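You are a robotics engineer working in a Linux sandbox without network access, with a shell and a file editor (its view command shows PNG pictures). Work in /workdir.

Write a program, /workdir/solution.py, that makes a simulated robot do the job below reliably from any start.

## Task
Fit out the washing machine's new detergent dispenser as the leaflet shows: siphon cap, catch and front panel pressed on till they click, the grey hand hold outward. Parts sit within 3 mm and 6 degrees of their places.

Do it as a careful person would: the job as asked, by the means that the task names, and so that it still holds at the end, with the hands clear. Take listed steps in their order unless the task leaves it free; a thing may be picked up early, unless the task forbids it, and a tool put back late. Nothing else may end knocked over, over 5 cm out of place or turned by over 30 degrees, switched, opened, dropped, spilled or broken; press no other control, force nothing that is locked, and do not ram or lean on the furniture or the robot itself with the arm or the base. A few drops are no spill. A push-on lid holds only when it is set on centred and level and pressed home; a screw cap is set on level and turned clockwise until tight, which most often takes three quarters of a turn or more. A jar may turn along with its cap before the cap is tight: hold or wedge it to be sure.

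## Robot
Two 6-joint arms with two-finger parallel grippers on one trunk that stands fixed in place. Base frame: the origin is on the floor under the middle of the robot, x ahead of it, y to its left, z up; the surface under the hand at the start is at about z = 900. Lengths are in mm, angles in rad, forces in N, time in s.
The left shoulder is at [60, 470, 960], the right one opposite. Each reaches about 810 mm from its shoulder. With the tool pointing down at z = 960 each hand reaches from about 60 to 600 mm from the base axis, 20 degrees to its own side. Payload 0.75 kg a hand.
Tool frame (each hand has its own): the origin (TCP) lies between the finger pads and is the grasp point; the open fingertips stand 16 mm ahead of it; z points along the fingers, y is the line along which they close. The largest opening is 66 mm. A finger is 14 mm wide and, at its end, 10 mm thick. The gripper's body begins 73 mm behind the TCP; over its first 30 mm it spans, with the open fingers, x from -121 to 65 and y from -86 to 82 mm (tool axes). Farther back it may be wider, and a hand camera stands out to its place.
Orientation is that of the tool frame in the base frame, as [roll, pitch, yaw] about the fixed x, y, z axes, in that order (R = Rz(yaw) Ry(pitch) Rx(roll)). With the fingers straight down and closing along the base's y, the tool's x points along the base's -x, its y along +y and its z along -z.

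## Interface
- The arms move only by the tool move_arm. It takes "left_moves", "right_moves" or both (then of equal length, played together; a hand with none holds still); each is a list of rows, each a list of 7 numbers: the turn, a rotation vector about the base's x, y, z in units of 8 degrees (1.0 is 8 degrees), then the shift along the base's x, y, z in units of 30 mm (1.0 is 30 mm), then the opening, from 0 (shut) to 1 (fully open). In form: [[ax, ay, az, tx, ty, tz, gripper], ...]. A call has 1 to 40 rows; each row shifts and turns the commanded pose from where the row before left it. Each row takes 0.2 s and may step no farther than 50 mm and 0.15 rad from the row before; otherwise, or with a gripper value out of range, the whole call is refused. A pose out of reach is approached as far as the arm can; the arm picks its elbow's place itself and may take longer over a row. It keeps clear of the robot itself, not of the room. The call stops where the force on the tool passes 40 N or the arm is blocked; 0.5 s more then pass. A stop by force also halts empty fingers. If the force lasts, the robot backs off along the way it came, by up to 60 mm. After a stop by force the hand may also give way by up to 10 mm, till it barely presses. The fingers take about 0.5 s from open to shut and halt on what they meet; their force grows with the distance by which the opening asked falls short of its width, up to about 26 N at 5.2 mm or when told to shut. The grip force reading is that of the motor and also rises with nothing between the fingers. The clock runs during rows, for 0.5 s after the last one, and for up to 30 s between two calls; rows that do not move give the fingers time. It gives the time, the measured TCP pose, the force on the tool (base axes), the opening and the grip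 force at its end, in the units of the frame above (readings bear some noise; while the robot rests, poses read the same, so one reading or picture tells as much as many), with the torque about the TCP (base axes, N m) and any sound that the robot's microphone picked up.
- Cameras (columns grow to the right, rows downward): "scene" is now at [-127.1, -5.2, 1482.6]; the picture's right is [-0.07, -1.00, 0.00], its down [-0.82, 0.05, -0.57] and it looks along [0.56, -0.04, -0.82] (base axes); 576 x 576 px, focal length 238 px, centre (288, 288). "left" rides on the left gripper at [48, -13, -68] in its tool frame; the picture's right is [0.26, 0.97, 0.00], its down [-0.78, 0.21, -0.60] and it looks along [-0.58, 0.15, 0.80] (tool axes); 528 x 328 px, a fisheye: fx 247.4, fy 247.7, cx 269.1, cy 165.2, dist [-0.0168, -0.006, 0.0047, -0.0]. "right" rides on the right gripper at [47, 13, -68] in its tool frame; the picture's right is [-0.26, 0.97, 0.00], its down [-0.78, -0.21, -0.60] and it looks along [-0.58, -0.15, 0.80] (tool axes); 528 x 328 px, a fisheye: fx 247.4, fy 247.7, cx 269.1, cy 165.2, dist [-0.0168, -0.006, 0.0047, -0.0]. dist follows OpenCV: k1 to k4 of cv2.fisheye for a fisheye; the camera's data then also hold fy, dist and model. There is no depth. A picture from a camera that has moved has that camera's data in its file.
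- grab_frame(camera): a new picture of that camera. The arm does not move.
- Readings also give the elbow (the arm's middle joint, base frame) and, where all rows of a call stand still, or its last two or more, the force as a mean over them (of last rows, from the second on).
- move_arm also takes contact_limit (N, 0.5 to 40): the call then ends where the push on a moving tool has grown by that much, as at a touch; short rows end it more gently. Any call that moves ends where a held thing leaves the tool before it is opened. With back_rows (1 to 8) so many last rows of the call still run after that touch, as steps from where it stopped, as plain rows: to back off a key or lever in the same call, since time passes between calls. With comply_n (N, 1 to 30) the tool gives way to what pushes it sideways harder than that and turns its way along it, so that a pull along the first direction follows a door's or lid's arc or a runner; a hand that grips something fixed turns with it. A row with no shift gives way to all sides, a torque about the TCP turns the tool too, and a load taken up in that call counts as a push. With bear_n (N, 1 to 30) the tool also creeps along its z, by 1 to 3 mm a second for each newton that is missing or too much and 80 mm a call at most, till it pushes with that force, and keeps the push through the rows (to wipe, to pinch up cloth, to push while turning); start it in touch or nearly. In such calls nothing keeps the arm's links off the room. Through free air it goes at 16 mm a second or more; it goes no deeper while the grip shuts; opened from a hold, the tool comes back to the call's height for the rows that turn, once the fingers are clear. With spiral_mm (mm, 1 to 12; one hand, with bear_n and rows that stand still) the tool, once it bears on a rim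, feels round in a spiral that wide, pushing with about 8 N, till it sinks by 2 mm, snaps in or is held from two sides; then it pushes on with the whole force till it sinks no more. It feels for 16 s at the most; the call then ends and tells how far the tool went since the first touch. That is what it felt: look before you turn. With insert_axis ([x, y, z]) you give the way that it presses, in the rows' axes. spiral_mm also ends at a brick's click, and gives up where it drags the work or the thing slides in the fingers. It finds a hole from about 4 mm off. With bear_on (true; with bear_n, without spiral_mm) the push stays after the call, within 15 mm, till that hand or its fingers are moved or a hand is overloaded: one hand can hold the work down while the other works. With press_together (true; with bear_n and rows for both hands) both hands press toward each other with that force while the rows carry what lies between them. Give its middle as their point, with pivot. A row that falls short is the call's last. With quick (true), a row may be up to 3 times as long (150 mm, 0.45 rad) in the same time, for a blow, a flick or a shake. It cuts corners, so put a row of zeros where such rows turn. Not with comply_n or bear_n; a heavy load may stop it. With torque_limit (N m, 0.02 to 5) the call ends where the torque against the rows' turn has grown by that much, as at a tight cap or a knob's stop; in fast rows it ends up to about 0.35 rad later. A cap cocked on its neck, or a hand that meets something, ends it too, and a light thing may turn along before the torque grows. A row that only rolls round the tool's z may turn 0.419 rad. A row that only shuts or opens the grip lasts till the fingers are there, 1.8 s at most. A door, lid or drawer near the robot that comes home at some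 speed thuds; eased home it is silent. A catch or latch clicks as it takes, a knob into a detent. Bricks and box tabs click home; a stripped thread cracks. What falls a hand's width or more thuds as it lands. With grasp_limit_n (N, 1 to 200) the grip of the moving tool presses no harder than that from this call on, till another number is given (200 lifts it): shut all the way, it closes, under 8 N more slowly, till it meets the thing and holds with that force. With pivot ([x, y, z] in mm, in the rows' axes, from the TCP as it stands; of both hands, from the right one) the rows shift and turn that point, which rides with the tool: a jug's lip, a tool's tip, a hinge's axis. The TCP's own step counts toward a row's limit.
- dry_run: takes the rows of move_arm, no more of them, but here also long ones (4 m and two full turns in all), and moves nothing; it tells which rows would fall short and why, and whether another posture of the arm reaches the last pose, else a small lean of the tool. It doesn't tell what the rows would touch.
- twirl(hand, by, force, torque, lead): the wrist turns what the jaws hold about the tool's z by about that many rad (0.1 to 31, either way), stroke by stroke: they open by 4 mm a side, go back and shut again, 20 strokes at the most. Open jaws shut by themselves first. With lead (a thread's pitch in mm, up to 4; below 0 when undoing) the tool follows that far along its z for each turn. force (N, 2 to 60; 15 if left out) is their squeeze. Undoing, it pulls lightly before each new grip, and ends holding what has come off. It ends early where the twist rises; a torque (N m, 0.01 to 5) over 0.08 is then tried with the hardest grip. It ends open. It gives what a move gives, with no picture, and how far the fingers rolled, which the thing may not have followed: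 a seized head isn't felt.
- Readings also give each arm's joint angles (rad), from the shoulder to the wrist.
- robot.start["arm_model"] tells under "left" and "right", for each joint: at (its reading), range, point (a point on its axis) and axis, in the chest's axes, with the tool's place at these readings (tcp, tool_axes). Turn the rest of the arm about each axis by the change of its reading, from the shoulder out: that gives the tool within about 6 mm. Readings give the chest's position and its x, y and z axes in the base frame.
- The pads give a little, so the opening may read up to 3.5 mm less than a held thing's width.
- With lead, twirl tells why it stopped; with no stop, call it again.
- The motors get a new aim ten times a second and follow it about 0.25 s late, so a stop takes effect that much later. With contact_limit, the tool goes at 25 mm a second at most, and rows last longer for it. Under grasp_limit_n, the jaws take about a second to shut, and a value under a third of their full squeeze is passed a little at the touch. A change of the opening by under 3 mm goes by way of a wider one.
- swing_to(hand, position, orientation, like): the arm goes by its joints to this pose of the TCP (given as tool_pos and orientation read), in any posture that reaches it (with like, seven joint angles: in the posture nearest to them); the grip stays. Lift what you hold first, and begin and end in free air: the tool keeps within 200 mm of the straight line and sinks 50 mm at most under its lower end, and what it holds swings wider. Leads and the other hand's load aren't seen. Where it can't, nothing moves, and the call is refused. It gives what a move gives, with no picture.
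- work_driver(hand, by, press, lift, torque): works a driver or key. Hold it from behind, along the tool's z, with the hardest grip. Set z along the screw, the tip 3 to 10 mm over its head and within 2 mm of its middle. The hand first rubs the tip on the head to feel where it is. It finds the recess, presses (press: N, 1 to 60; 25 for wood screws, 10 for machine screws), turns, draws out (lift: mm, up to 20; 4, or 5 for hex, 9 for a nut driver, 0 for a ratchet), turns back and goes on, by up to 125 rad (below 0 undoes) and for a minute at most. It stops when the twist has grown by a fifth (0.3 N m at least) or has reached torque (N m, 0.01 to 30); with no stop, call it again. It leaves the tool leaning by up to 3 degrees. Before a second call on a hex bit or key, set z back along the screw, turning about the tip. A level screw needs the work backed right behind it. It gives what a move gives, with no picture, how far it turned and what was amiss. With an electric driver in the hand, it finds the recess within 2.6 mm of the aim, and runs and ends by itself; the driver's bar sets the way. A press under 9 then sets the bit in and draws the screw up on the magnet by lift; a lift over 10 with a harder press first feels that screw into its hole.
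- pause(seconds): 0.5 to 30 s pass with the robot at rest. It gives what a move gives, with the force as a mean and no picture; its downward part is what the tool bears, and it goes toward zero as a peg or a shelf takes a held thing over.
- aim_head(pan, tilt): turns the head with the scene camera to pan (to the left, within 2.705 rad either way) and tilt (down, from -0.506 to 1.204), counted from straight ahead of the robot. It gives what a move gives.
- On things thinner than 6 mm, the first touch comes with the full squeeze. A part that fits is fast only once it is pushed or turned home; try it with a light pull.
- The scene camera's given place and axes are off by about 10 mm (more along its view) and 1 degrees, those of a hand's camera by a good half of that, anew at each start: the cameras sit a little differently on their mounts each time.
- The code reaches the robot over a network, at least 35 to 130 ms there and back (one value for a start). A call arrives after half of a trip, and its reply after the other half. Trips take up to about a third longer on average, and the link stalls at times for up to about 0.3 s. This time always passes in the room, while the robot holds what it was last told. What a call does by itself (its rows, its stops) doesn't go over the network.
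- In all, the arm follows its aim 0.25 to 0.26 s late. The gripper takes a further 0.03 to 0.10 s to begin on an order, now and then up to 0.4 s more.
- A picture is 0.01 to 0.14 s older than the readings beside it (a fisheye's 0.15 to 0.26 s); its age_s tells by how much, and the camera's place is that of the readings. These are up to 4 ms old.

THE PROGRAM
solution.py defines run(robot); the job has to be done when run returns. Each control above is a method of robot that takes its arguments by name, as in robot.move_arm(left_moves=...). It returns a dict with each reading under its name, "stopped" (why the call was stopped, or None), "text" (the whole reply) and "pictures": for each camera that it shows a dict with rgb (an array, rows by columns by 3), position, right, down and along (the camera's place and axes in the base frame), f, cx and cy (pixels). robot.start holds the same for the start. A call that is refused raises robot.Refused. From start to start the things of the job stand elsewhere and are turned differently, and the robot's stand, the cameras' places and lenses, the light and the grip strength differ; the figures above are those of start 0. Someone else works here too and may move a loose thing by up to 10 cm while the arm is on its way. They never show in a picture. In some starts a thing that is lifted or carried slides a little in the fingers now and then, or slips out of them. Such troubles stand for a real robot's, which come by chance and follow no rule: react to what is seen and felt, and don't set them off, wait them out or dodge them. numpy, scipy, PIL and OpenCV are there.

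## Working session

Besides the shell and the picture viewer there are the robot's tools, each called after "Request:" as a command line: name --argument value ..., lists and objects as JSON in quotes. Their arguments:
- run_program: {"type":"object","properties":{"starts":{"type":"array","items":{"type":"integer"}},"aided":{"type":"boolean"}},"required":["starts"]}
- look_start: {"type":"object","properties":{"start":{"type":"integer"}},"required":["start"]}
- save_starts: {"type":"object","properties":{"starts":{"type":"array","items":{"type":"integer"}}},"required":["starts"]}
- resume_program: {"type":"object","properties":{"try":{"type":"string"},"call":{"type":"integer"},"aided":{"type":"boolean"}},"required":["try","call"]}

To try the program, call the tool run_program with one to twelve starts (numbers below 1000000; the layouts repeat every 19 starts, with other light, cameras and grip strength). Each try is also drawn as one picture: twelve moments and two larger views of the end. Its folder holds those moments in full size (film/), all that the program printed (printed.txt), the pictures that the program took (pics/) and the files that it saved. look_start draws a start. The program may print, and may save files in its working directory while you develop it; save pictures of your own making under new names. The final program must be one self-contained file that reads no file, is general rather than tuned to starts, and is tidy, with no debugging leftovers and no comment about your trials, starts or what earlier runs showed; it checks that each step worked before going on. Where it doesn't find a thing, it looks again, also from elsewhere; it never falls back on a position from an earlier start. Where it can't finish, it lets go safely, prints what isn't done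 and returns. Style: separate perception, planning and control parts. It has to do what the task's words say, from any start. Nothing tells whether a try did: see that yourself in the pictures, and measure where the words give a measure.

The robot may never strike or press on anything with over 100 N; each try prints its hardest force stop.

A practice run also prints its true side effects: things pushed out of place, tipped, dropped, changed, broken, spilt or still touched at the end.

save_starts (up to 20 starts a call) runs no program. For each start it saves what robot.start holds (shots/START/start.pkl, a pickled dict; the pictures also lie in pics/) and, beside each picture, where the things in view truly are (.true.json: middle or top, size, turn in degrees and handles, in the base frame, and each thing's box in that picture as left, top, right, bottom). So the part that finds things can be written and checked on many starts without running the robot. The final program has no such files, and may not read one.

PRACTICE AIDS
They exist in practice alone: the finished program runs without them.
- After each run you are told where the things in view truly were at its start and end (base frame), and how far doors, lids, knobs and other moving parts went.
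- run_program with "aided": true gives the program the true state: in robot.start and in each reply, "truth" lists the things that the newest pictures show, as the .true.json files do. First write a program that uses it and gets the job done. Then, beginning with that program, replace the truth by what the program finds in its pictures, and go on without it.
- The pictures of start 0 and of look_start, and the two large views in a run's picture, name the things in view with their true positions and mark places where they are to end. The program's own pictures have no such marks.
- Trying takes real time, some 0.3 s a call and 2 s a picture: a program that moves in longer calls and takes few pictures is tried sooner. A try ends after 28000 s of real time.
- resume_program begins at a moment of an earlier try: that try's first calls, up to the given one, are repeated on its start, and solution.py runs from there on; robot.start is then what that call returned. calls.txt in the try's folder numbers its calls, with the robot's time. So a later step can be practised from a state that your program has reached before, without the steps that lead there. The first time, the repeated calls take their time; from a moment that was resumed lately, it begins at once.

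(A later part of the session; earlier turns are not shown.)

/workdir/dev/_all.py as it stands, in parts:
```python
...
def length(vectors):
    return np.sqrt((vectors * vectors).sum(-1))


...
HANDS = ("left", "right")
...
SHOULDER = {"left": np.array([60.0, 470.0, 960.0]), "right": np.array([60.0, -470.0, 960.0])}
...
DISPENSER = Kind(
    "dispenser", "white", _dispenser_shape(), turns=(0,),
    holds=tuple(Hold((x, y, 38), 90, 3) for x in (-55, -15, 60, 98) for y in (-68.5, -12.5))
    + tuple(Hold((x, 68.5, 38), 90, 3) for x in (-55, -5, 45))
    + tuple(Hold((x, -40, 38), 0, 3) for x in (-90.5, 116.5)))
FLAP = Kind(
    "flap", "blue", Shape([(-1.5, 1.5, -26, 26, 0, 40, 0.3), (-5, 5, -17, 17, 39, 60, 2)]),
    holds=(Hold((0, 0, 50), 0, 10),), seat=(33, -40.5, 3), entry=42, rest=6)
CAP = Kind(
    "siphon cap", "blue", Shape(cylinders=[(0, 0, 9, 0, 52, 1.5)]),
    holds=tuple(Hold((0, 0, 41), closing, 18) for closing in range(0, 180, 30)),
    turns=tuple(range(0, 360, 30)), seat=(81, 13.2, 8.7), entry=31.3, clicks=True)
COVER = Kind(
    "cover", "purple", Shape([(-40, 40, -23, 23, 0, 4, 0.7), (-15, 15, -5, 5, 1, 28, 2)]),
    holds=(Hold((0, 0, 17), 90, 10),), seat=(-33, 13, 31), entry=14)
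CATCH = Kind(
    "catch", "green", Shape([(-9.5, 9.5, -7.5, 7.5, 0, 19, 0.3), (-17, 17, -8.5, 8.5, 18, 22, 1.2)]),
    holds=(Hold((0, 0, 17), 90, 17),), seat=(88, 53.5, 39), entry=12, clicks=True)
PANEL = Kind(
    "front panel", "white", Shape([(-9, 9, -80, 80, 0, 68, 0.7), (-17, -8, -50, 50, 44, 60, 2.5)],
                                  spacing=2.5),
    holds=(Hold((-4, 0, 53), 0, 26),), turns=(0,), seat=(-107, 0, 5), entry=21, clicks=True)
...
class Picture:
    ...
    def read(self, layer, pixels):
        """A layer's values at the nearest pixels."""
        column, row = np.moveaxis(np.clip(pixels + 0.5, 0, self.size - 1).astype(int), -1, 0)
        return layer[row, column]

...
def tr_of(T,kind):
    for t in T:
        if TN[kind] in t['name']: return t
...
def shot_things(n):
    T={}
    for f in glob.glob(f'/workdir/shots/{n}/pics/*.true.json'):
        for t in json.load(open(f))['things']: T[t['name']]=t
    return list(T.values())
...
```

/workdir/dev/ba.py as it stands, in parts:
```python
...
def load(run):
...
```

```bash
cd /workdir && cat src/e_world.py src/f_counter.py src/g_motion.py
```

```text
# =============================================================================
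# Perception: what is where
# =============================================================================
JOINT_ERROR = np.diag((np.array([1.2, 1.0, 1.0, 2.0, 1.5, 2.0]) * DEG) ** 2)
PLAY = spread(1.3, 0.45 * DEG)  # what the joints' errors leave unexplained, anew in each posture
VIEW_NOISE = spread(0.25, 0.15 * DEG)
WORK_AREA = ((230, 700), (-900, 420))
FOUND_DOUBT = spread((6, 6, 0.4), np.array([0.4, 0.4, 8]) * DEG)
GOOD_FIT = 0.5


class Belief:
    """A joint Gaussian over small corrections, in named blocks of six numbers."""

    def __init__(self, names):
        self.block = {name: np.arange(6 * i, 6 * i + 6) for i, name in enumerate(names)}
        self.mean = np.zeros(6 * len(names))
        self.covariance = np.zeros((len(self.mean), len(self.mean)))

    def __getitem__(self, name):
        return self.mean[self.block[name]]

    def fade(self, name, covariance, keep=0.0):
        """Keep only a share of what is known of a block and add new doubt."""
        block = self.block[name]
        self.mean[block] *= keep
        self.covariance[block] *= keep
        self.covariance[:, block] *= keep
        self.covariance[np.ix_(block, block)] += covariance

    def predict(self, function, names):
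        """The pose that a function of these blocks gives, its covariance and its slopes."""
        value, slopes = function(), np.zeros((6, len(self.mean)))
        for index in np.concatenate([self.block[name] for name in names]):
            self.mean[index] += 1e-5
            slopes[:, index] = step_between(value, function()) / 1e-5
            self.mean[index] -= 1e-5
        return value, slopes @ self.covariance @ slopes.T + VIEW_NOISE, slopes

    def learn(self, guess, prior, slopes, match):
        gain = self.covariance @ slopes.T @ np.linalg.inv(prior)
        self.mean += gain @ step_between(guess, match.place)
        self.covariance -= gain @ (prior - match.covariance) @ gain.T


@dataclass
class Thing:
    parent: object  # None for the counter, a hand's name, or the dispenser
    anchor: np.ndarray  # its pose in the parent's frame, before the belief's correction
    seen: int = 0  # close looks that agreed since it was last moved
    missed: int = 0  # clear looks in a row that did not show it


class World:
    """The true poses of hands, cameras and things, learnt from readings and pictures."""

    def __init__(self, start):
        self.belief = Belief([(what, hand) for what in ("joints", "play", "mount") for hand in HANDS]
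                             + ["scene", STAND, *KINDS])
        self.things, self.reading, self.opening, self.mount = {}, {}, {}, {}
        self.wood = {camera: [] for camera in (*HANDS, "scene")}
        self.finger_looks = dict.fromkeys(HANDS, 0)
        self.scene = None
        self.feel(start)
        for hand in HANDS:
            camera = Picture(hand, start["pictures"][hand]).read_pose
            self.mount[hand] = inverse(self.reading[hand]) @ camera
            self.belief.fade(("joints", hand), JOINT_ERROR)
            self.belief.fade(("play", hand), PLAY)
            self.belief.fade(("mount", hand),
                             turned_spread(spread((5, 5, 10), 0.5 * DEG), self.mount[hand]))

    # ---- Poses
    def true_tool(self, hand, reading):
        joints = joints_for(hand, reading)
        return nudged(tool_at(hand, joints + self.belief["joints", hand]), self.belief["play", hand])

    def reading_for(self, hand, tool):
        """What the arm reads when its tool truly has this pose."""
        joints = joints_for(hand, nudged(tool, -self.belief["play", hand]))
        return tool_at(hand, joints - self.belief["joints", hand])

    def tool(self, hand):
        return self.true_tool(hand, self.reading[hand])

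    def camera(self, name):
        if name == "scene":
            return nudged(self.scene, self.belief["scene"])
        return self.tool(name) @ nudged(self.mount[name], self.belief["mount", name])

    def local(self, kind):
        """A thing's pose in its parent's frame."""
        return nudged(self.things[kind].anchor, self.belief[kind])

    def place(self, kind):
        parent = self.things[kind].parent
        if parent is None:
            return self.local(kind)
        return (self.tool(parent) if parent in HANDS else self.place(parent)) @ self.local(kind)

    def _blocks(self, item):
        """The blocks of the belief that the pose of a camera or a thing depends on."""
        if item in HANDS:
            return [("joints", item), ("play", item), ("mount", item)]
        if item in self.things:
            return [item] + self._blocks(self.things[item].parent)
        return [] if item is None else [item]

    # ---- Events
    def feel(self, reply):
        """Take in the readings of a reply."""
        for hand in HANDS:
            rotation = Rotation.from_euler("xyz", reply[f"{hand}_orientation"]).as_matrix()
            self._read(hand, pose(reply[f"{hand}_tool_pos"], rotation))
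            self.opening[hand] = reply[f"{hand}_opening"]

    def _read(self, hand, reading):
        if hand in self.reading:
            step = step_between(self.reading[hand], reading)
            keep = np.exp(-(length(step[:3]) + 200 * length(step[3:])) / 120)
            self.belief.fade(("play", hand), (1 - keep ** 2) * PLAY, keep)
            self.belief.fade(("joints", hand), (1 - keep) * 0.002 * JOINT_ERROR, 1.0)
        self.reading[hand] = reading

    def put(self, kind, parent, anchor, doubt):
        """Start afresh with a thing; the doubt is given in the parent's axes."""
        self.things[kind] = Thing(parent, anchor)
        self.belief.fade(kind, doubt)

    def loosen(self, kind, doubt):
        self.belief.fade(kind, doubt, keep=1.0)

    # ---- Looking
    def develop(self, camera, data):
        """Make a picture ready for use."""
        picture = Picture(camera, data)
        if camera != "scene":
            self._read(camera, picture.read_pose @ inverse(self.mount[camera]))
        elif self.scene is None or length(step_between(self.scene, picture.read_pose)[3:]) > 0.01:
            self.scene = picture.read_pose
            self.belief.fade("scene", turned_spread(spread((8, 8, 15), DEG), self.scene))
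        picture.balance(self._wood_tint(picture))
        if camera != "scene" and self.finger_looks[camera] < 3 and self.opening[camera] > 60:
            self._see_fingers(picture)
        return picture

    def _wood_tint(self, picture):
        """The wood is the warmest common tint among all that this camera saw of the counter."""
        spots = on_counter(*np.meshgrid(np.arange(380, 700, 12), np.arange(-800, 400, 12)), 0)
        spots = apply(inverse(self.camera(picture.name)), spots[..., :3, 3].reshape(-1, 3))
        pixels = picture.project(spots)
        pixels = pixels[picture.shows(pixels) & (picture.read(picture.shade, pixels) > 0.5)]
        self.wood[picture.name].append(picture.read(picture.tint, pixels))
        tints = np.concatenate(self.wood[picture.name])
        tints = tints[np.abs(tints[:, 1]) < 0.2]
        if len(tints) < 50:
            return -WHITE_TINT
        return np.median(tints[tints[:, 0] < np.percentile(tints[:, 0], 15) + 0.08], axis=0)

    def _see_fingers(self, picture):
        """Learn how the camera sits on its hand from the outline of the fingers."""
        hand = picture.name
        guess, prior, slopes = self.belief.predict(
            lambda: inverse(nudged(self.mount[hand], self.belief["mount", hand])), [("mount", hand)])
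        edges = finger_edges(self.opening[hand])
        match = match_shape(picture, lambda _: edges, "dark", guess, prior)
        if match.quality > 0.65:
            self.belief.learn(guess, prior, slopes, match)
            self.finger_looks[hand] += 1

    def hidden(self, camera, eye, points, but, tool=None):
        """Which points the hands and all things but one hide from a camera at eye.
        With tool, the camera's own hand is taken to stand there."""
        hidden = np.zeros(len(points), bool)
        for hand in HANDS:
            own = hand == camera
            to_tool = inverse(tool if own and tool is not None else self.tool(hand))
            holds = but in self.things and self.things[but].parent == hand
            hidden |= hand_hides(apply(to_tool, points), apply(to_tool, eye), self.opening[hand],
                                 0.6 if own else 1.0 if holds else 4.0, body=not own)
        for kind in self.things.keys() - {but}:
            ends = apply(inverse(self.place(kind)), np.vstack([eye, points]))
            hidden |= kind.shape.crosses(ends[1:], ends[0] + 0 * points, 0.5)
        return hidden

    def _match(self, picture, kind):
        """Fit a thing near where it is believed to be; also gives what learn needs."""
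        camera = self.camera(picture.name)
        blocks = dict.fromkeys(self._blocks(picture.name) + self._blocks(kind))
        guess, prior, slopes = self.belief.predict(
            lambda: inverse(self.camera(picture.name)) @ self.place(kind), blocks)

        def edges_at(place):
            edges = kind.shape.edges_from(inverse(place)[:3, 3])
            points = apply(place, edges.point)
            apart = kind.shape.spacing * picture.focal[0] / length(points)
            stations = np.floor(np.cumsum(np.minimum(apart / 2.5, 1)))
            keep = (np.diff(stations, prepend=-1) > 0) & picture.shows(picture.project(points), -20)
            edges, points = edges[keep], apply(camera, points[keep])
            return edges[~self.hidden(picture.name, camera[:3, 3], points, kind)]

        return guess, prior, slopes, match_shape(picture, edges_at, kind.colour, guess, prior)

    def in_sight(self, picture, kind):
        """The share of a thing that a picture should show from close by."""
        camera = self.camera(picture.name)
        points = apply(self.place(kind), kind.shape.point[::len(kind.shape.point) // 40])
        seen = apply(inverse(camera), points)
        shown = picture.shows(picture.project(seen)) & (length(seen) < 250 + 2 * kind.shape.radius)
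        return (shown & ~self.hidden(picture.name, camera[:3, 3], points, kind)).mean()

    def track(self, picture, kind):
        """Correct the belief by a thing, if it is about where it is believed to be."""
        *prediction, match = self._match(picture, kind)
        thing = self.things[kind]
        found = match.merit > GOOD_FIT and match.count >= 15
        if found:
            self.belief.learn(*prediction, match)
            thing.seen += picture.name != "scene"
        thing.missed = 0 if found else thing.missed + 1
        return found

    def locate(self, picture, kind):
        """Track a thing, or search round its place if that fails or it was not yet seen closely."""
        thing = self.things[kind]
        if thing.parent is not None:
            return self.track(picture, kind)
        place = self.place(kind)
        reversed_ = kind is PANEL and hand_hold_agrees(
            picture, inverse(self.camera(picture.name)) @ place) < -0.1
        if thing.seen and not reversed_ and self.track(picture, kind):
            return True
        x, y = place[:2, 3]
        return self.find(picture, kind, ((x - 140, x + 140), (y - 140, y + 140)))

    def find(self, picture, kind, area=WORK_AREA):
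        """Search an area of the counter for a thing, wherever it was believed to be."""
        from_base = inverse(self.camera(picture.name))
        ignored = picture.share["dark"] > 0.5
        for other in self.things.keys() - {kind, STAND}:
            if other.colour == kind.colour:
                ignored |= picture.cover(apply(from_base @ self.place(other), other.shape.outline), 2)
        top, best = 0, self._snapshot()
        places = likely_places(picture, from_base, kind, pose(kind.rest * Z), area, ignored)
        for place, flip in itertools.product(places, (0,) if 180 in kind.turns else (0, np.pi)):
            self.put(kind, None, place @ pose(rotation=about(Z, flip)), FOUND_DOUBT)
            self._stand_under(kind)
            match = self._match(picture, kind)[-1]
            rating = match.merit + picture.filling(
                apply(match.place, kind.shape.outline), kind.colour, ignored)
            if kind is PANEL:
                rating += hand_hold_agrees(picture, match.place)
            if rating > top and match.merit > (0.2 if picture.name == "scene" else GOOD_FIT):
                top, best = rating, self._snapshot()
        self.things, self.belief.mean, self.belief.covariance = best
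        if top:
            self.track(picture, kind)
            self._stand_under(kind)
        return top > 0

    def adjust_scene(self, picture, rough):
        """Learn how the head's camera sits from things that it showed at rough places, now
        that they have been seen closely. One that seems to have been moved is left out."""
        shifts = {kind: (self.place(kind) - place)[:3, 3] for kind, place in rough.items()
                  if kind in KINDS and kind in self.things and self.things[kind].seen}
        for kind, shift in shifts.items():
            if length(shift - np.median(list(shifts.values()), axis=0)) < 30:
                self.track(picture, kind)

    def _snapshot(self):
        return dict(self.things), self.belief.mean.copy(), self.belief.covariance.copy()

    def _stand_under(self, kind):
        """A flap that is upright on the counter is in its stand."""
        if kind is FLAP:
            place = self.place(FLAP)
            self.put(STAND, None, on_counter(*place[:2, 3], yaw_of(place)), FOUND_DOUBT)


class Counter:
    """Where the counter ends and what else stands on it, as a scene picture shows it.

    A thing can only be as high as the picture shows no wood along its upright."""
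    PACE = 10.0
    LOW, HIGH = np.array([150, -1000, COUNTER]), np.array([900, 900, COUNTER + 450])
    LIP = 8.0  # the counter's front face makes it seem to reach this much nearer
    FLAT, LOW_THING, TALL_THING = 2, 9, 29  # heights, in cells

    def __init__(self, world, picture):
        from_base = inverse(world.camera("scene"))
        known = np.any([picture.cover(apply(from_base @ world.place(kind), kind.shape.outline), 3)
                        for kind in world.things], axis=0)
        wood, cloth = (cv2.medianBlur(np.float32(picture.share[colour]), 3) > 0.6
                       for colour in ("wood", "cloth"))
        other = np.uint8(~wood & ~known & ~cloth)
        other = cv2.morphologyEx(other, cv2.MORPH_CLOSE, np.ones((7, 7)))
        other = cv2.morphologyEx(other, cv2.MORPH_OPEN, np.ones((4, 4))) > 0

        axes = [np.arange(low, high, self.PACE) for low, high in zip(self.LOW, self.HIGH)]
        cells = np.stack(np.meshgrid(*axes, indexing="ij"), -1)
        pixels = picture.project(apply(from_base, cells))
        bare = picture.read(wood | known, pixels[:, np.abs(axes[1] + 100) < 300, 0]).mean(1)
        first = np.argmax((bare > 0.5)[:-7] & (np.convolve(bare, np.ones(8), "valid") > 4))
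        self.edge = axes[0][first + 2] + self.LIP - self.PACE * (
            0.5 + np.minimum(2 * bare[max(first - 1, 0):first + 2], 1).sum())

        height = np.logical_and.accumulate(picture.read(other, pixels), axis=2).sum(2)
        tall = cv2.dilate(np.uint8(height > self.LOW_THING), np.ones((9, 9))) > 0
        height[tall & (height > self.FLAT)] = self.TALL_THING
        height = np.maximum(height, self.FLAT * picture.read(cloth & ~known, pixels[:, :, 0]))
        height[axes[0] < self.edge + 30] = 0
        free = np.arange(len(axes[2])) >= height[..., None]
        self.room = distance_transform_edt(free, self.PACE) - self.PACE / 2

    def distance(self, points):
        """How far the points are from all that stands on the counter besides the job's things."""
        cell = np.clip(np.rint((points - self.LOW) / self.PACE), 0, np.array(self.room.shape) - 1)
        return self.room[tuple(np.moveaxis(cell.astype(int), -1, 0))]


# =============================================================================
# Planning: free room, ways and viewpoints
# =============================================================================
CLUTTER_MARGIN = 12.0  # on top of the margin kept from the job's own things
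ARM_MARGIN = 25.0
WAY_MARGIN = 15.0


class Obstacles:
    """All that a hand must keep clear of, as it stands now."""

    def __init__(self, world, counter, hand, without=(), other_arm=True):
        self.counter, self.hand = counter, hand
        self.held = [kind for kind, thing in world.things.items() if thing.parent == hand]
        self.things = {kind: world.place(kind) for kind in world.things
                       if kind not in (*self.held, *without)}
        self.tool_balls = np.vstack([hand_balls(world.opening[hand])] + [
            carried(world.local(kind), kind.shape.balls) for kind in self.held])
        other = OTHER[hand]
        self.arm = np.zeros((0, 4))
        if other_arm:
            self.keep_from(other, world.tool(other), world.opening[other])

    def keep_from(self, hand, tool, opening):
        self.arm = np.vstack([self.arm, arm_balls(hand, joints_for(hand, tool), hand_balls(opening))])

    def gaps(self, balls):
        """For each obstacle, how far sets of balls stay from it."""
        middles, radii = balls[..., :3], balls[..., 3]
        over = np.maximum(middles[..., 2] - COUNTER, self.counter.edge - 30 - middles[..., 0])
        gaps = {"counter": over - radii,
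                "clutter": self.counter.distance(middles) - radii - CLUTTER_MARGIN}
        for kind, place in self.things.items():
            points = apply(inverse(place), middles)
            low, high = kind.shape.bounds
            distance = length(points - np.clip(points, low, high))
            near = distance - radii < 20
            distance[near] = kind.shape.distance(points[near])
            gaps[kind] = distance - radii
        if len(self.arm):
            apart = length(middles[..., None, :] - self.arm[:, :3]) - self.arm[:, 3]
            gaps["arm"] = apart.min(-1) - radii - ARM_MARGIN
        return {obstacle: gap.min(-1) for obstacle, gap in gaps.items()}

    def clearance(self, joints):
        """How far the arm and its load stay from everything, for each set of joint angles."""
        return np.min(list(self.gaps(arm_balls(self.hand, joints, self.tool_balls)).values()), 0)


def drawn_in(hand, joints, radius=130.0, height=1120.0):
    """The arm drawn back near its shoulder, with the same swing and roll and the tool down."""
    tool = pose(SHOULDER[hand] * (1, 1, 0) + about(Z, joints[0]) @ (radius, 0, height),
                about(Z, joints[0]) @ DOWN)
    return np.r_[joints_for(hand, tool)[:5], joints[5]]


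def parked(hand, joints):
    return drawn_in(hand, np.r_[-0.35 if hand == "right" else 0, 0, 0, 0, 0, joints[5]])


def joint_line(start, end, pace=0.04):
    return np.linspace(start, end, 2 + int((np.abs(end - start) * (1, 1, 1, 0.5, 0.5, 0.25)).max() / pace))


def find_way(obstacles, start, goal):
    """Corners of a short clear way in joint space from start to goal, or None."""
    hand, ends = obstacles.hand, np.array([start, goal])
    margin = min(WAY_MARGIN, obstacles.clearance(ends).min() - 1)
    stops = [start, goal]
    for end in ends:
        tool = tool_at(hand, end)
        stops += [joints_for(hand, shifted(tool, rise * Z)) for rise in (35, 80)]
        stops += [end + lift * np.array([0, -1, 0.4, 0, 0.3, 0]) for lift in (0.15, 0.4)]
        stops += [drawn_in(hand, end, radius) for radius in (130, 300)]
    stops = np.array(stops[:2] + [stop for stop in stops[2:] if room_in(stop) > -0.05
                                  and obstacles.clearance(stop) > margin])
    costs = 0.1 + length((stops[:, None] - stops) * (1, 1, 1, 0.4, 0.4, 0.2))
    checked = set()
    while True:
        before = dijkstra(costs, indices=0, return_predecessors=True)[1]
        if before[1] < 0:
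            return None
        way = [1]
        while way[0]:
            way.insert(0, before[way[0]])
        for leg in set(zip(way, way[1:])) - checked:
            checked.add(leg)
            if obstacles.clearance(joint_line(*stops[list(leg)])).min() < margin:
                costs[leg] = np.inf
                break
        else:
            return stops[way]


def viewpoints(world, hand, target, distances, rises):
    """Tool poses in reach from which a hand's camera has the target in view."""
    bearing, rise, distance, lean, aside = (a.ravel() for a in np.meshgrid(
        np.arange(-180, 180, 15) * DEG, np.array(rises) * DEG, distances,
        np.array([-20, 0, 20, 40, 60]) * DEG, np.array([-25, 0, 25]) * DEG))
    sight = (about(Z, bearing) @ about(Y, rise))[..., 0]
    rotation = about(Z, bearing + aside) @ about(Y, -lean) @ DOWN
    eyes = target - sight * distance[:, None]
    tools = pose(eyes - rotation @ world.mount[hand][:3, 3], rotation)
    seen = apply(inverse(tools @ world.mount[hand]), target)
    off_middle = length(seen[:, :2] / seen[:, 2:] / (0.7, 0.4))
    room = room_in(joints_for(hand, tools))
    keep = (room > 0.1) & (seen[:, 2] > 0) & (off_middle < 1)
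    return tools[keep], (0.3 * off_middle ** 2 + 0.03 / room)[keep]


def find_view(world, obstacles, points, cost_of, distances, rises, margin=WAY_MARGIN):
    """The way to a clear pose from which a hand sees these points best, or None.
    cost_of rates the camera's places."""
    hand = obstacles.hand
    start = joints_for(hand, world.tool(hand))
    tools, costs = viewpoints(world, hand, points.mean(0), distances, rises)
    joints = joints_for(hand, tools)
    eyes = apply(tools, world.mount[hand][:3, 3])
    costs += cost_of(eyes) + 0.1 * length(joints - start)
    clear = np.flatnonzero(obstacles.clearance(joints) > margin)
    best = clear[np.argsort(costs[clear])][:60]
    for index in best:
        costs[index] += 4 * world.hidden(hand, eyes[index], points, None, tools[index]).mean()
    ways = (find_way(obstacles, start, joints[index]) for index in best[np.argsort(costs[best])][:6])
    return next((way for way in ways if way is not None), None)
```

```bash
cd /workdir && cat src/i_arms.py src/j_skills.py dev/harness.py dev/build.py dev/replay.py dev/job1.py dev/job1r.py dev/par.sh dev/tools.py dev/core.py
```

```text
# =============================================================================
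# Control: the arms
# =============================================================================
FRICTION = np.array([3.5, 18, 6, 3, 5, 7]) * 1e-3  # how far each joint trails its command
ROW_SHIFT, ROW_TURN, MOST_ROWS = 30.0, 8 * DEG, 40


class Arms:
    """Moves the soft arms, commanding each joint ahead by what its friction will hold back."""

    def __init__(self, robot, world):
        self.robot, self.world = robot, world
        self.command = dict(world.reading)
        self.sag = {hand: np.zeros(6) for hand in HANDS}
        self.grip = {hand: min(1.0, world.opening[hand] / FULLY_OPEN) for hand in HANDS}
        self.reply = robot.start

    def joints(self, hand):
        return joints_for(hand, self.world.reading[hand])

    def _call(self, hand, steps, **options):
        rows = [[*map(float, np.r_[step[3:] / ROW_TURN, step[:3] / ROW_SHIFT]), self.grip[hand]]
                for step in steps]
        self.reply = self.robot.move_arm(**{f"{hand}_moves": rows}, **options)
        self.world.feel(self.reply)
        for step in steps:
            self.command[hand] = nudged(self.command[hand], step)
        if self.reply["stopped"] or "out of reach" in self.reply["text"]:
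            self.command[hand] = tool_at(hand, self.joints(hand) + self.sag[hand])
            return False
        return True

    def drive(self, hand, aims, pace, rest=1, **options):
        """Command these joint angles in turn, at so many mm a row; False if it was stopped."""
        start, steps = joints_for(hand, self.command[hand]), []
        for aim in aims:
            tools = tool_at(hand, np.linspace(start, aim, 9))
            longest = np.max([(length(step[:3]) / pace, length(step[3:]) / min(0.13, pace / 150))
                              for step in map(step_between, tools, tools[1:])])
            tools = tool_at(hand, np.linspace(start, aim, 2 + int(8 * longest)))
            steps += map(step_between, tools, tools[1:])
            start = aim
        steps += [np.zeros(6)] * rest
        return all(self._call(hand, steps[first:first + MOST_ROWS], **options)
                   for first in range(0, len(steps), MOST_ROWS))

    def follow(self, hand, way, pace=35.0, free=True, **options):
        """Go through joint angles, given as the arm reads them."""
        before = now = self.joints(hand)
        lead, aims = joints_for(hand, self.command[hand]) - now - self.sag[hand], []
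        for joints in way:
            lead = np.where(np.abs(joints - now) > 7e-4, FRICTION * np.sign(joints - now), lead)
            aims.append(joints + lead + self.sag[hand])
            now = joints
        went = self.drive(hand, aims, pace, **options)
        if went and free:
            moved = np.abs(self.joints(hand) - before) > 1e-3
            self.sag[hand] += 0.7 * moved * (way[-1] - self.joints(hand))
        return went

    def travel(self, hand, way, pace=35.0):
        """Go along a planned way of true joint angles."""
        return self.follow(hand, way[1:] - self.world.belief["joints", hand], pace)

    def move(self, hand, tools, pace=15.0, **options):
        """Bring the tool truly through these poses, on straight lines."""
        start, way = self.world.tool(hand), []
        for tool in tools:
            way += list(between(start, tool, 2 + int(length(tool[:3, 3] - start[:3, 3]) / 20))[1:])
            start = tool
        return self.follow(hand, [joints_for(hand, self.world.reading_for(hand, tool))
                                  for tool in way], pace, **options)

    def miss(self, hand, goal, point=PAD):
        """How far a point that rides with the tool is from its goal, sideways and in height,
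        and by what angle the tool is off."""
        tool = self.world.tool(hand)
        shift = apply(tool, point) - apply(goal, point)
        return length(shift[:2]), shift[2], length(step_between(goal, tool)[3:])

    def settle(self, hand, goal, point=PAD, sideways=0.8, height=2.0, tries=5):
        """Move to a pose and correct till the tool rests there."""
        for _ in range(tries):
            aside, over, angle = self.miss(hand, goal, point)
            if aside < sideways and abs(over) < height and angle < 1.2 * DEG:
                return True
            self.move(hand, [goal], pace=10.0)
        return self.miss(hand, goal, point)[0] < 2 * sideways

    def open_to(self, hand, opening):
        self.grip[hand] = float(np.clip(opening / FULLY_OPEN, 0, 1))
        self._call(hand, [np.zeros(6)] * 3)


# =============================================================================
# Control: looking and handling
# =============================================================================
class Setback(Exception):
    """A step did not go as planned; the job goes on from a fresh look."""


class Eyes:
    """Takes the pictures, and moves arms and head for them."""

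    def __init__(self, robot, world, arms):
        self.robot, self.world, self.arms = robot, world, arms
        self.overview, self.counter = None, None

    def picture(self, camera):
        return self.world.develop(camera, self.robot.grab_frame(camera=camera)["pictures"][camera])

    def obstacles(self, hand, **options):
        return Obstacles(self.world, self.counter, hand, **options)

    def go(self, hand, joints, pace=35.0):
        """Travel to true joint angles by a clear way."""
        for _ in range(3):
            way = find_way(self.obstacles(hand), joints_for(hand, self.world.tool(hand)), joints)
            if way is None:
                break
            if self.arms.travel(hand, way, pace):
                return
        raise Setback(f"the {hand} hand found no clear way")

    def park(self, hand):
        goal = parked(hand, self.arms.joints(hand))
        if length(goal - self.arms.joints(hand)) > 0.15:
            self.go(hand, goal)

    def first_look(self):
        """Draw both arms straight back, out of the head's view, and look the counter over."""
        for hand in HANDS:
            joints = self.arms.joints(hand)
            self.arms.follow(hand, [drawn_in(hand, joints), parked(hand, joints)])
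        self.world.feel(self.robot.aim_head(pan=0.0, tilt=0.85))
        self.look_over()

    def look_over(self):
        """Look for every thing with the head's camera and map the counter."""
        world, self.overview = self.world, self.picture("scene")
        for kind in KINDS:
            if kind not in world.things:
                world.find(self.overview, kind)
        self.counter = Counter(world, self.overview)

    def look(self, hand):
        """Take a picture with a hand and update every loose thing that it shows."""
        world, picture = self.world, self.picture(hand)
        for kind in KINDS:
            if kind not in world.things:
                world.find(picture, kind)
            elif world.in_sight(picture, kind) > 0.5:
                world.locate(picture, kind)
        return picture

    def view(self, hand, points, distances, rises, margin=WAY_MARGIN, cost_of=lambda eyes: 0):
        """Bring a hand's camera to where it sees these points; False if it can't."""
        way = find_view(self.world, self.obstacles(hand), points, cost_of, distances, rises, margin)
        return way is not None and self.arms.travel(hand, way)

    def survey(self):
        """Look closely at every thing that was so far only seen from afar."""
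        world = self.world
        rough = {kind: world.place(kind) for kind, thing in world.things.items() if not thing.seen}
        for kind in KINDS:
            for rises in ((55, 65), (40, 75)):
                if kind not in world.things or world.things[kind].seen:
                    break
                points = apply(world.place(kind), kind.shape.balls[:, :3])
                hand = min(HANDS, key=lambda hand: length(points.mean(0) - SHOULDER[hand]))
                if self.view(hand, points, (200, 240, 280), rises, margin=40):
                    self.look(hand)
        world.adjust_scene(self.overview, rough)
        self.counter = Counter(world, self.overview)


# ---- dev harness
import pickle,time,traceback,json
np.set_printoptions(suppress=True,precision=1,linewidth=190)
class Recorder:
    def __init__(s,robot):
        s.robot=robot; s.Refused=robot.Refused; s.start=robot.start; s.log=[('start',{},s.slim(robot.start))]; s.truth={t['name']:t for t in robot.start.get('truth',[])}; s.last=robot.start
    def slim(s,r):
        r=dict(r)
        if 'pictures' in r: r['pictures']={c:{**p,'rgb':cv2.imencode('.png',p['rgb'],[cv2.IMWRITE_PNG_COMPRESSION,1])[1]} for c,p in r['pictures'].items()}
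        return r
    def __getattr__(s,name):
        def call(**k):
            r=getattr(s.robot,name)(**k); s.log.append((name,k,s.slim(r)))
            if name=='grab_frame': s.fresh=r.get('truth',[]); s.truth.update({t['name']:t for t in s.fresh})
            else:
                s.last=r; extra=[l for l in r['text'].split('\n') if not l.startswith(('time_s','left_','right_','chest','head pan','left joints allow','right joints allow'))]
                if extra or r['stopped']: say('   !!',r['stopped'],extra)
            return r
        return call
REC=None
OUT=None
def say(*a): print(f"[{len(REC.log)-1} t={REC.last['time_s']:.0f}]",*a,file=OUT,flush=True)
def _hook():
    track0=World.track
    def track(self,picture,kind):
        m0=World._match; got=[]
        def m(self,p,k): r=m0(self,p,k); got.append(r); return r
        World._match=m
        try: ok=track0(self,picture,kind)
        finally: World._match=m0
        g,pr,sl,ma=got[-1]; e=tr_err(self,REC.fresh,kind) if getattr(REC,'fresh',None) else None
        say(f'  see {picture.name:5s} {kind.name[:9]:9s} {"ok " if ok else "NO "} q={ma.quality:.2f} s={ma.surprise:.0f} n={ma.count} d={length(ma.place[:3,3]):.0f} step',step_between(g,ma.place)*K6,'err',e)
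        if PICS is not None: PICS(self,picture,kind,ma)
        return ok
    World.track=track
PICS=None
def run(robot):
    global REC,OUT
    if not isinstance(robot,Recorder): OUT=open('log.txt','w')
    REC=robot if isinstance(robot,Recorder) else Recorder(robot); _hook(); t=time.process_time()
    try: job(REC)
    except Exception: traceback.print_exc(file=sys.stdout)
    print('cpu',round(time.process_time()-t),'calls',len(REC.log))
    if OUT is not None: pickle.dump(REC.log,open('log.pkl','wb'))
import glob,sys
src=''.join(open(f).read() for f in sorted(glob.glob('/workdir/src/*.py')))
if len(sys.argv)==1: out=src.rstrip()+'\n'
else:
    out=src.replace('def run(robot)','def job(robot)')+'\nimport sys,glob\n'+open('/workdir/dev/tools.py').read()+'\n'+open('/workdir/dev/harness.py').read()
    if sys.argv[1]!='dev': out+=open(sys.argv[1]).read()
open('/workdir/solution.py','w').write(out); compile(out,'s','exec'); print(len(out.split('\n')),'lines')
"""replay.py RUN [job.py] [-p first:last] : feeds recorded replies to the present code."""
import sys,glob
args=sys.argv[1:]; RUN='/workdir/runs/'+args[0]; JOB=[a for a in args if a.endswith('.py')]
src=''.join(open(f).read() for f in sorted(glob.glob('/workdir/src/*.py')))
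src=src.replace('def run(robot)','def job(robot)')+'\nimport sys,glob\n'+open('/workdir/dev/tools.py').read()+'\n'+open('/workdir/dev/harness.py').read()+''.join(open(j).read() for j in JOB)
open('/workdir/dev/_all.py','w').write(src); exec(compile(src,'/workdir/dev/_all.py','exec'))
def fat(r):
    r=dict(r)
    if 'pictures' in r: r['pictures']={c:{**p,'rgb':cv2.imdecode(p['rgb'],1)} for c,p in r['pictures'].items()}
    return r
class End(BaseException): pass
class Fake:
    Refused=RuntimeError
    def __init__(s): s.L=pickle.load(open(RUN+'/log.pkl','rb')); s.start=fat(s.L[0][2]); s.i=0
    def __getattr__(s,name):
        def call(**k):
            s.i+=1
            if s.i>=min(len(s.L),LAST+1) or s.L[s.i][0]!=name: print('replay ends at',s.i,name); raise End
            return fat(s.L[s.i][2])
        return call
FIRST,LAST=map(int,args[args.index('-p')+1].split(':')) if '-p' in args else (10**6,10**6)
ims={}
def PICS(W,pic,kind,ma):
    n=len(REC.log)-1
    if n>=FIRST: ims[n]=overlay(W,pic,1.8 if pic.name!='scene' else 1.03,text=f'{n} {pic.name} {kind} q={ma.quality:.2f}')
if __name__=='__main__':
    R=Recorder(Fake()); R.replay=True; R.slim=lambda r:None
    try: run(R)
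    except End: pass
    if ims: grid(list(ims.values())[-8:],'/workdir/view/a.png',2)
def job(robot):
    world=World(robot.start); arms=Arms(robot,world); eyes=Eyes(robot,world,arms)
    for h in HANDS: world.develop(h,robot.start['pictures'][h])
    eyes.first_look(); say('edge',eyes.counter.edge,list(world.things))
    eyes.survey(); say('edge',eyes.counter.edge)
    for k in KINDS: say(k,world.things[k].seen if k in world.things else None,tr_err(world,robot.truth.values(),k))
    for h in HANDS: eyes.park(h)
    globals().update(W=world,E=eyes)
def job(robot):
    world=World(robot.start); arms=Arms(robot,world); eyes=Eyes(robot,world,arms); L=robot.robot.L
    for h in HANDS: world.develop(h,robot.start['pictures'][h])
    for name,k,_ in L[1:]:
        if name!='grab_frame': world.feel(getattr(robot,name)(**k))
        elif k['camera']=='scene': eyes.look_over(); rough={k:world.place(k) for k in world.things}
        else: eyes.look(k['camera'])
    world.adjust_scene(eyes.overview,rough); C=Counter(world,eyes.overview)
    print('RESULT',RUN[-8:],'edge',round(C.edge),*[f"{k.name[:5]} {world.things[k].seen} {tr_err(world,robot.truth.values(),k)[[0,1,3]].round().astype(int)}" for k in KINDS])
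    pickle.dump((world.belief.mean,{k.name:world.place(k) for k in world.things},vars(C),list(robot.truth.values())),open(RUN+'/survey.pkl','wb'))
#!/bin/bash
# par.sh "command with {}" items...
export OMP_NUM_THREADS=1 OPENBLAS_NUM_THREADS=1
c="$1"; shift; printf '%s\n' "$@" | xargs -P2 -I{} bash -c "$c"
np.set_printoptions(suppress=True,precision=2,linewidth=190)
K6=np.array([1,1,1,57.3,57.3,57.3])
TN={DISPENSER:'white detergent',PANEL:'front panel',COVER:'softener cover',CATCH:'release catch',FLAP:'liquid flap',CAP:'siphon cap',STAND:'flap stand'}
def tr_of(T,kind):
    for t in T:
        if TN[kind] in t['name']: return t
def tr_pose(t,kind):
    if 'yaw' not in t: return None
    return pose([*t['centre'][:2],t['foot_top_z'][0]],about(Z,t['yaw']*DEG))@pose((4,0,0) if kind is PANEL else (0,0,0))
def tr_err(W,T,kind):
    t=tr_of(T,kind)
    if t is None or kind not in W.things: return None
    a,b=tr_pose(t,kind),W.place(kind); per=360/len(kind.turns); dy=((yaw_of(b)-yaw_of(a))/DEG+per/2)%per-per/2
    return np.r_[b[:3,3]-a[:3,3],0 if kind is CAP else dy]
def shot_things(n):
    T={}
    for f in glob.glob(f'/workdir/shots/{n}/pics/*.true.json'):
        for t in json.load(open(f))['things']: T[t['name']]=t
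    return list(T.values())
COLS={DISPENSER:(0,0,255),PANEL:(0,140,255),STAND:(0,255,255)}
def overlay(W,pic,sc=2,flip=None,raw=None,text=''):
    rgb=pic.rgb if raw is None else raw
    im=cv2.resize(np.ascontiguousarray(rgb[:,:,::-1]).clip(0,255).astype(np.uint8),None,fx=sc,fy=sc,interpolation=cv2.INTER_CUBIC); cam=W.camera(pic.name)
    def dots(uv,col):
        for u in uv[pic.shows(uv,0)]: cv2.circle(im,(int(round((u[0]+.5)*sc-.5)),int(round((u[1]+.5)*sc-.5))),0 if sc<2.5 else 1,col,-1)
    for k in W.things:
        T=inverse(cam)@W.place(k); e=k.shape.edges_from(inverse(T)[:3,3]); P=apply(T,e.point); P=P[~W.hidden(pic.name,cam[:3,3],apply(cam,P),k)]
        dots(pic.project(P),COLS.get(k,(0,255,255) if k is COVER else (0,0,255)))
    for h in HANDS: dots(pic.project(apply(inverse(cam)@W.tool(h),finger_edges(W.opening[h]).point[::2])),(0,255,0))
    if flip if flip is not None else (pic.name!='scene' and cam[2,1]>0): im=np.ascontiguousarray(im[::-1,::-1])
    cv2.putText(im,text,(4,16),0,.55,(0,0,0),3); cv2.putText(im,text,(4,16),0,.55,(0,255,255),1); return im
def grid(t,out,cols=2):
    H=max(a.shape[0] for a in t);Wd=max(a.shape[1] for a in t)
    t=[np.pad(a,((0,H-a.shape[0]),(0,Wd-a.shape[1]),(0,0))) for a in t]
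    while len(t)%cols: t.append(np.zeros_like(t[0]))
    cv2.imwrite(out,np.vstack([np.hstack(t[i:i+cols]) for i in range(0,len(t),cols)]))
import glob,pickle,json,time,sys,os
exec(compile(''.join(open(f).read() for f in sorted(glob.glob('/workdir/src/*.py'))),'/workdir/dev/_all.py','exec'))
open('/workdir/dev/_all.py','w').write(''.join(open(f).read() for f in sorted(glob.glob('/workdir/src/*.py'))))
exec(open('/workdir/dev/tools.py').read())
```

View /workdir/start0/pics/000_scene.png

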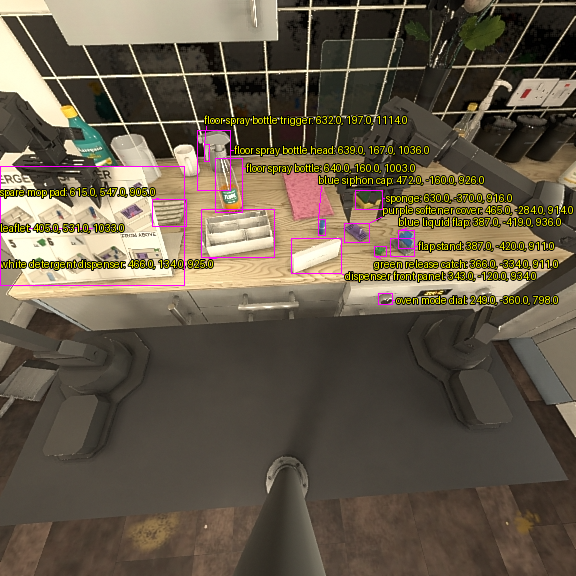

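```bash
cd /workdir && cat > dev/tab.py <<'E'
exec(open('/workdir/dev/core.py').read())
for n in range(19):
    T=shot_things(n); s=f'{n:2d} '
    for k in (DISPENSER,FLAP,CAP,COVER,CATCH,PANEL):
        t=tr_of(T,k)
        if t is None: s+=' '*26; continue
        c=np.array(t['centre']); d=[length((c-SHOULDER[h])[:2]) for h in HANDS]
        s+=f"{k.name[:3]}({c[0]:3.0f},{c[1]:4.0f},{t.get('yaw',0):4.0f}) L{d[0]:3.0f} R{d[1]:3.0f}|"
    print(s)
E
python3 dev/tab.py; python3 - <<'E'
import json,glob
f=sorted(glob.glob('/workdir/shots/0/pics/*scene*.true.json'))[0]
for t in json.load(open(f))['things']: print(t)
E
cat dev/maps.py | head -30; ls view
```

```text
 0 dis(466, 134, -81) L527 R728|fla(387,-419, -62) L947 R331|sip(472,-160, -77) L753 R516|cov(465,-284,-147) L856 R446|cat(366,-334,-116) L860 R335|fro(343,-120,-158) L654 R450|
 1 dis(417, 104, -45) L511 R676|fla(366,-316, -99) L843 R343|sip(461,-296, -82) L865 R437|cov(423,-107,  11) L682 R513|cat(428,-482,  95) L1021 R368|fro(418,-173, -87) L736 R465|
 2 dis(461, 164,  71) L504 R750|fla(419,-383,-101) L925 R369|sip(414,-242, -70) L795 R421|cov(485, -70, 112) L687 R584|cat(359,-313, -61) L838 R338|fro(401,-164,-100) L720 R458|
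 3 dis(461, 250,-100) L457 R824|fla(399,-390,-118) L924 R348|sip(325, -92, -84) L621 R462|cov(422,-278,  83) L831 R410|cat(380,-202,-105) L744 R417|fro(407,   0,-116) L584 R584|
 4 dis(442, 136, -86) L507 R716|fla(364,-404, -80) L925 R311|sip(472,-289,-116) L864 R450|cov(397, -37, -15) L609 R549|cat(371,-335, -53) L863 R339|fro(412,-143,-112) L707 R480|
 5 dis(524, 182,  14) L546 R800|fla(593,-220, -98) L872 R589|sip(445,-187,  69) L761 R478|cov(474,-350, 116) L919 R431|cat(496,-234, -88) L828 R496|fro(556, -70, -94) L733 R637|
 6 dis(450, 274,  -2) L436 R840|fla(420,-332,-106) L879 R386|sip(431,-120, -80) L697 R510|cov(474,-198,  85) L786 R495|cat(362,-255, -67) L785 R371|fro(385,  56, 125) L526 R618|
 7 dis(455, 130, 112) L521 R718|fla(500,-399, -95) L974 R446|sip(369,-260, -79) L793 R374|cov(456, -80,   6) L678 R556|cat(369,-349, -58) L875 R332|fro(395,-194,  81) L744 R434|
 8 dis(432, 278,  -9) L419 R835|fla(509,-309,-107) L899 R477|sip(455,-122,-121) L712 R526|cov(463,-214,  93) L794 R477|cat(317, -97, -83) L623 R453|fro(456,  48,  32) L579 R652|
 9 dis(453,  76, -81) L556 R673|fla(562,-444, -99) L1043 R503|sip(537,-249, 129) L863 R526|cov(548,-126, -94) L770 R597|cat(385,-327, -61) L861 R355|fro(405,-149, -32) L709 R471|
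10 dis(439, 248, 124) L439 R812|fla(518,-318, -58) L911 R483|sip(318,   2,  -5) L534 R538|cov(424,  64,   9) L545 R646|cat(404,-170,-111) L727 R456|fro(456, -30, -67) L638 R592|
11 dis(509, 155, -85) L548 R770|fla(466,-410,-119) L969 R410|sip(532,-272, -99) L879 R512|cov(430, -72, 137) L656 R543|cat(459,-526, 110) L1073 R403|fro(510,-214,  78) L819 R518|
12 dis(451, 130, -83) L518 R716|fla(345,-437, -94) L951 R287|sip(478,-255,-172) L837 R470|cov(482,-200, 174) L792 R501|cat(385,-202, -59) L746 R421|fro(413, -92, -59) L664 R517|
13 dis(577, 274, 107) L553 R906|fla(446,-329, -81) L887 R411|sip(520,-217,-104) L827 R525|cov(557,-111,  42) L765 R613|cat(428,-238, -27) L798 R435|fro(550,  83,-103) L624 R739|
14 dis(423,  51,-172) L554 R635|fla(342,-469,-106) L980 R282|sip(328,-174, -93) L698 R399|cov(421,-122,  14) L693 R501|cat(446,-382, -97) L935 R396|fro(416,-230, -77) L785 R429|
15 dis(431,  58,-174) L554 R645|fla(472,-542,-109) L1093 R418|sip(494,-253, -82) L843 R485|cov(502,-328,  27) L912 R464|cat(332,-287,  15) L804 R328|fro(439,-137, 122) L716 R505|
16 dis(473, 275, 108) L457 R852|fla(490,-275, -66) L860 R472|sip(485,-104, -99) L714 R561|cov(367,-278, 116) L809 R362|cat(494,-194,-105) L793 R514|fro(491,  17, 115) L625 R650|
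17 dis(419, 119,  74) L502 R690|fla(471,-483,-115) L1038 R411|sip(441,-335, -99) L891 R404|cov(346,-493, 102) L1005 R287|cat(385,-287, -91) L824 R373|fro(394,-111,-174) L670 R490|
18 dis(471, 162, -22) L514 R754|fla(507,-309, -93) L898 R475|sip(490,-180,  40) L779 R519|cov(484,-374, 178) L945 R435|cat(430,-167, -92) L737 R478|fro(470, -68,  96) L676 R574|
{'name': 'white detergent dispenser', 'centre': [466.0, 134.0, 925.0], 'size': [236.0, 140.0, 51.0], 'yaw': -81.0, 'tilt': 0, 'foot_top_z': [900.0, 951.0], 'box': [201, 209, 274, 257]}
{'name': 'blue liquid flap', 'centre': [387.0, -419.0, 936.0], 'size': [10.0, 52.0, 60.0], 'yaw': -62.0, 'tilt': 1, 'foot_top_z': [906.0, 966.0], 'box': [398, 230, 414, 248]}
{'name': 'purple softener cover', 'centre': [465.0, -284.0, 914.0], 'size': [80.0, 46.0, 28.0], 'yaw': -147.0, 'tilt': 0, 'foot_top_z': [900.0, 928.0], 'box': [344, 223, 369, 242]}
{'name': 'blue siphon cap', 'centre': [472.0, -160.0, 926.0], 'size': [19.0, 19.0, 52.0], 'yaw': -77.0, 'tilt': 0, 'foot_top_z': [900.0, 952.0], 'box': [318, 219, 325, 235]}
{'name': 'green release catch', 'centre': [366.0, -334.0, 911.0], 'size': [34.0, 17.0, 22.0], 'yaw': -116.0, 'tilt': 0, 'foot_top_z': [900.0, 922.0], 'box': [374, 246, 386, 256]}
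{'name': 'dispenser front panel', 'centre': [343.0, -120.0, 934.0], 'size': [26.0, 160.0, 68.0], 'yaw': -158.0, 'tilt': 0, 'foot_top_z': [900.0, 968.0], 'box': [291, 238, 341, 273]}
{'name': 'leaflet', 'centre': [405.0, 531.0, 1033.0], 'size': [420.0, 193.0, 265.0], 'yaw': -89.0, 'tilt': 0, 'foot_top_z': [900.0, 1165.0], 'box': [0, 166, 184, 285]}
{'name': 'spare mop pad', 'centre': [615.0, 547.0, 905.0], 'corners': [[683.0, 344.0, 905.0], [666.0, 751.0, 906.0], [538.0, 752.0, 905.0], [556.0, 345.0, 905.0]], 'top_z': 906.0, 'box': [152, 199, 186, 226]}
{'name': 'flap stand', 'centre': [387.0, -420.0, 911.0], 'size': [44.0, 70.0, 22.0], 'yaw': -62.0, 'tilt': 0, 'foot_top_z': [900.0, 922.0], 'box': [390, 238, 414, 256]}
{'name': 'oven mode dial', 'centre': [249.0, -360.0, 798.0], 'handles': [[246.0, -360.0, 798.0]], 'moves': 'turns', 'axis': [1.0, 0.0, 0.0], 'pivot': [260.0, -360.0, 798.0], 'now': 0.0, 'shut_open': [0.0, 270.0], 'box': [378, 293, 392, 304]}
{'name': 'floor spray bottle trigger', 'centre': [632.0, 197.0, 1114.0], 'handles': [[631.0, 203.0, 1105.0]], 'moves': 'turns', 'axis': [-0.98, -0.21, 0.0], 'pivot': [633.0, 191.0, 1135.0], 'now': -0.0, 'shut_open': [0.0, 20.0], 'box': [204, 144, 209, 161]}
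{'name': 'floor spray bottle head', 'centre': [639.0, 167.0, 1036.0], 'size': [92.0, 33.0, 248.0], 'yaw': -78.0, 'tilt': 0, 'foot_top_z': [912.0, 1160.0], 'box': [197, 130, 230, 190]}
{'name': 'floor spray bottle', 'centre': [640.0, 160.0, 1003.0], 'size': [75.0, 75.0, 207.0], 'yaw': -78.0, 'tilt': 0, 'foot_top_z': [900.0, 1107.0], 'box': [215, 158, 242, 212]}
{'name': 'sponge', 'centre': [630.0, -370.0, 916.0], 'corners': [[673.0, -402.0, 903.0], [643.0, -318.0, 903.0], [586.0, -338.0, 917.0], [617.0, -422.0, 929.0]], 'top_z': 932.0, 'box': [355, 190, 382, 209]}
import json,glob,numpy as np,cv2,pickle
def things(n):
    T={}
    for f in glob.glob(f'/workdir/shots/{n}/pics/*.true.json'):
        d=json.load(open(f)); d=d if isinstance(d,list) else d.get('things',d)
        for t in d: T[t['name']]=t
    return T
if __name__=='__main__':
  ims=[]
  for n in range(19):
    T=things(n); sc=0.45; im=np.full((int(520*sc),int(1400*sc),3),255,np.uint8)
    px=lambda p:(int((700-p[1])*sc),int((760-p[0])*sc))
    for s in(1,-1):
        for r in(560,650): cv2.circle(im,px((60,470*s)),int(r*sc),(200,200,200),1)
    e=[t for k,t in T.items() if 'oven mode' in k]
    if e and 'pivot' in e[0]: cv2.line(im,px((e[0]['pivot'][0],700)),px((e[0]['pivot'][0],-700)),(0,0,0))
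    for k,t in T.items():
        if 'size' in t and t['centre'][2]>890:
            a=np.radians(t['yaw']); R=np.array([[np.cos(a),-np.sin(a)],[np.sin(a),np.cos(a)]]); h=np.array(t['size'][:2])/2
            P=[R@(h*c)+t['centre'][:2] for c in((1,1),(1,-1),(-1,-1),(-1,1))]
            col=(255,0,0) if 'blue' in k else (200,0,200) if 'purple' in k else (0,160,0) if 'green' in k else (0,0,255) if 'panel' in k else (0,0,0)
            cv2.polylines(im,[np.array([px(p) for p in P])],True,col,1,cv2.LINE_AA)
            if 'deterg' in k: cv2.circle(im,px(R@[-108,0]+t['centre'][:2]),3,(0,0,255),-1); cv2.circle(im,px(R@[33,-40]+t['centre'][:2]),3,(255,0,0),-1)
        elif 'corners' in t and t['centre'][2]>890:
            cv2.polylines(im,[np.array([px(p) for p in t['corners']])],True,(0,180,255),1,cv2.LINE_AA)
    cv2.putText(im,str(n),(5,20),0,0.6,(0,0,255),2); cv2.rectangle(im,(0,0),(im.shape[1]-1,im.shape[0]-1),(0,0,0)); ims.append(im)
  while len(ims)%3: ims.append(ims[0]*0)
  cv2.imwrite('/workdir/view/a.png',np.vstack([np.hstack(ims[i:i+3]) for i in range(0,len(ims),3)]))
a.png
b.png
c.png
scenes0.png
scenes1.png
scenes2.png
scenes3.png
```

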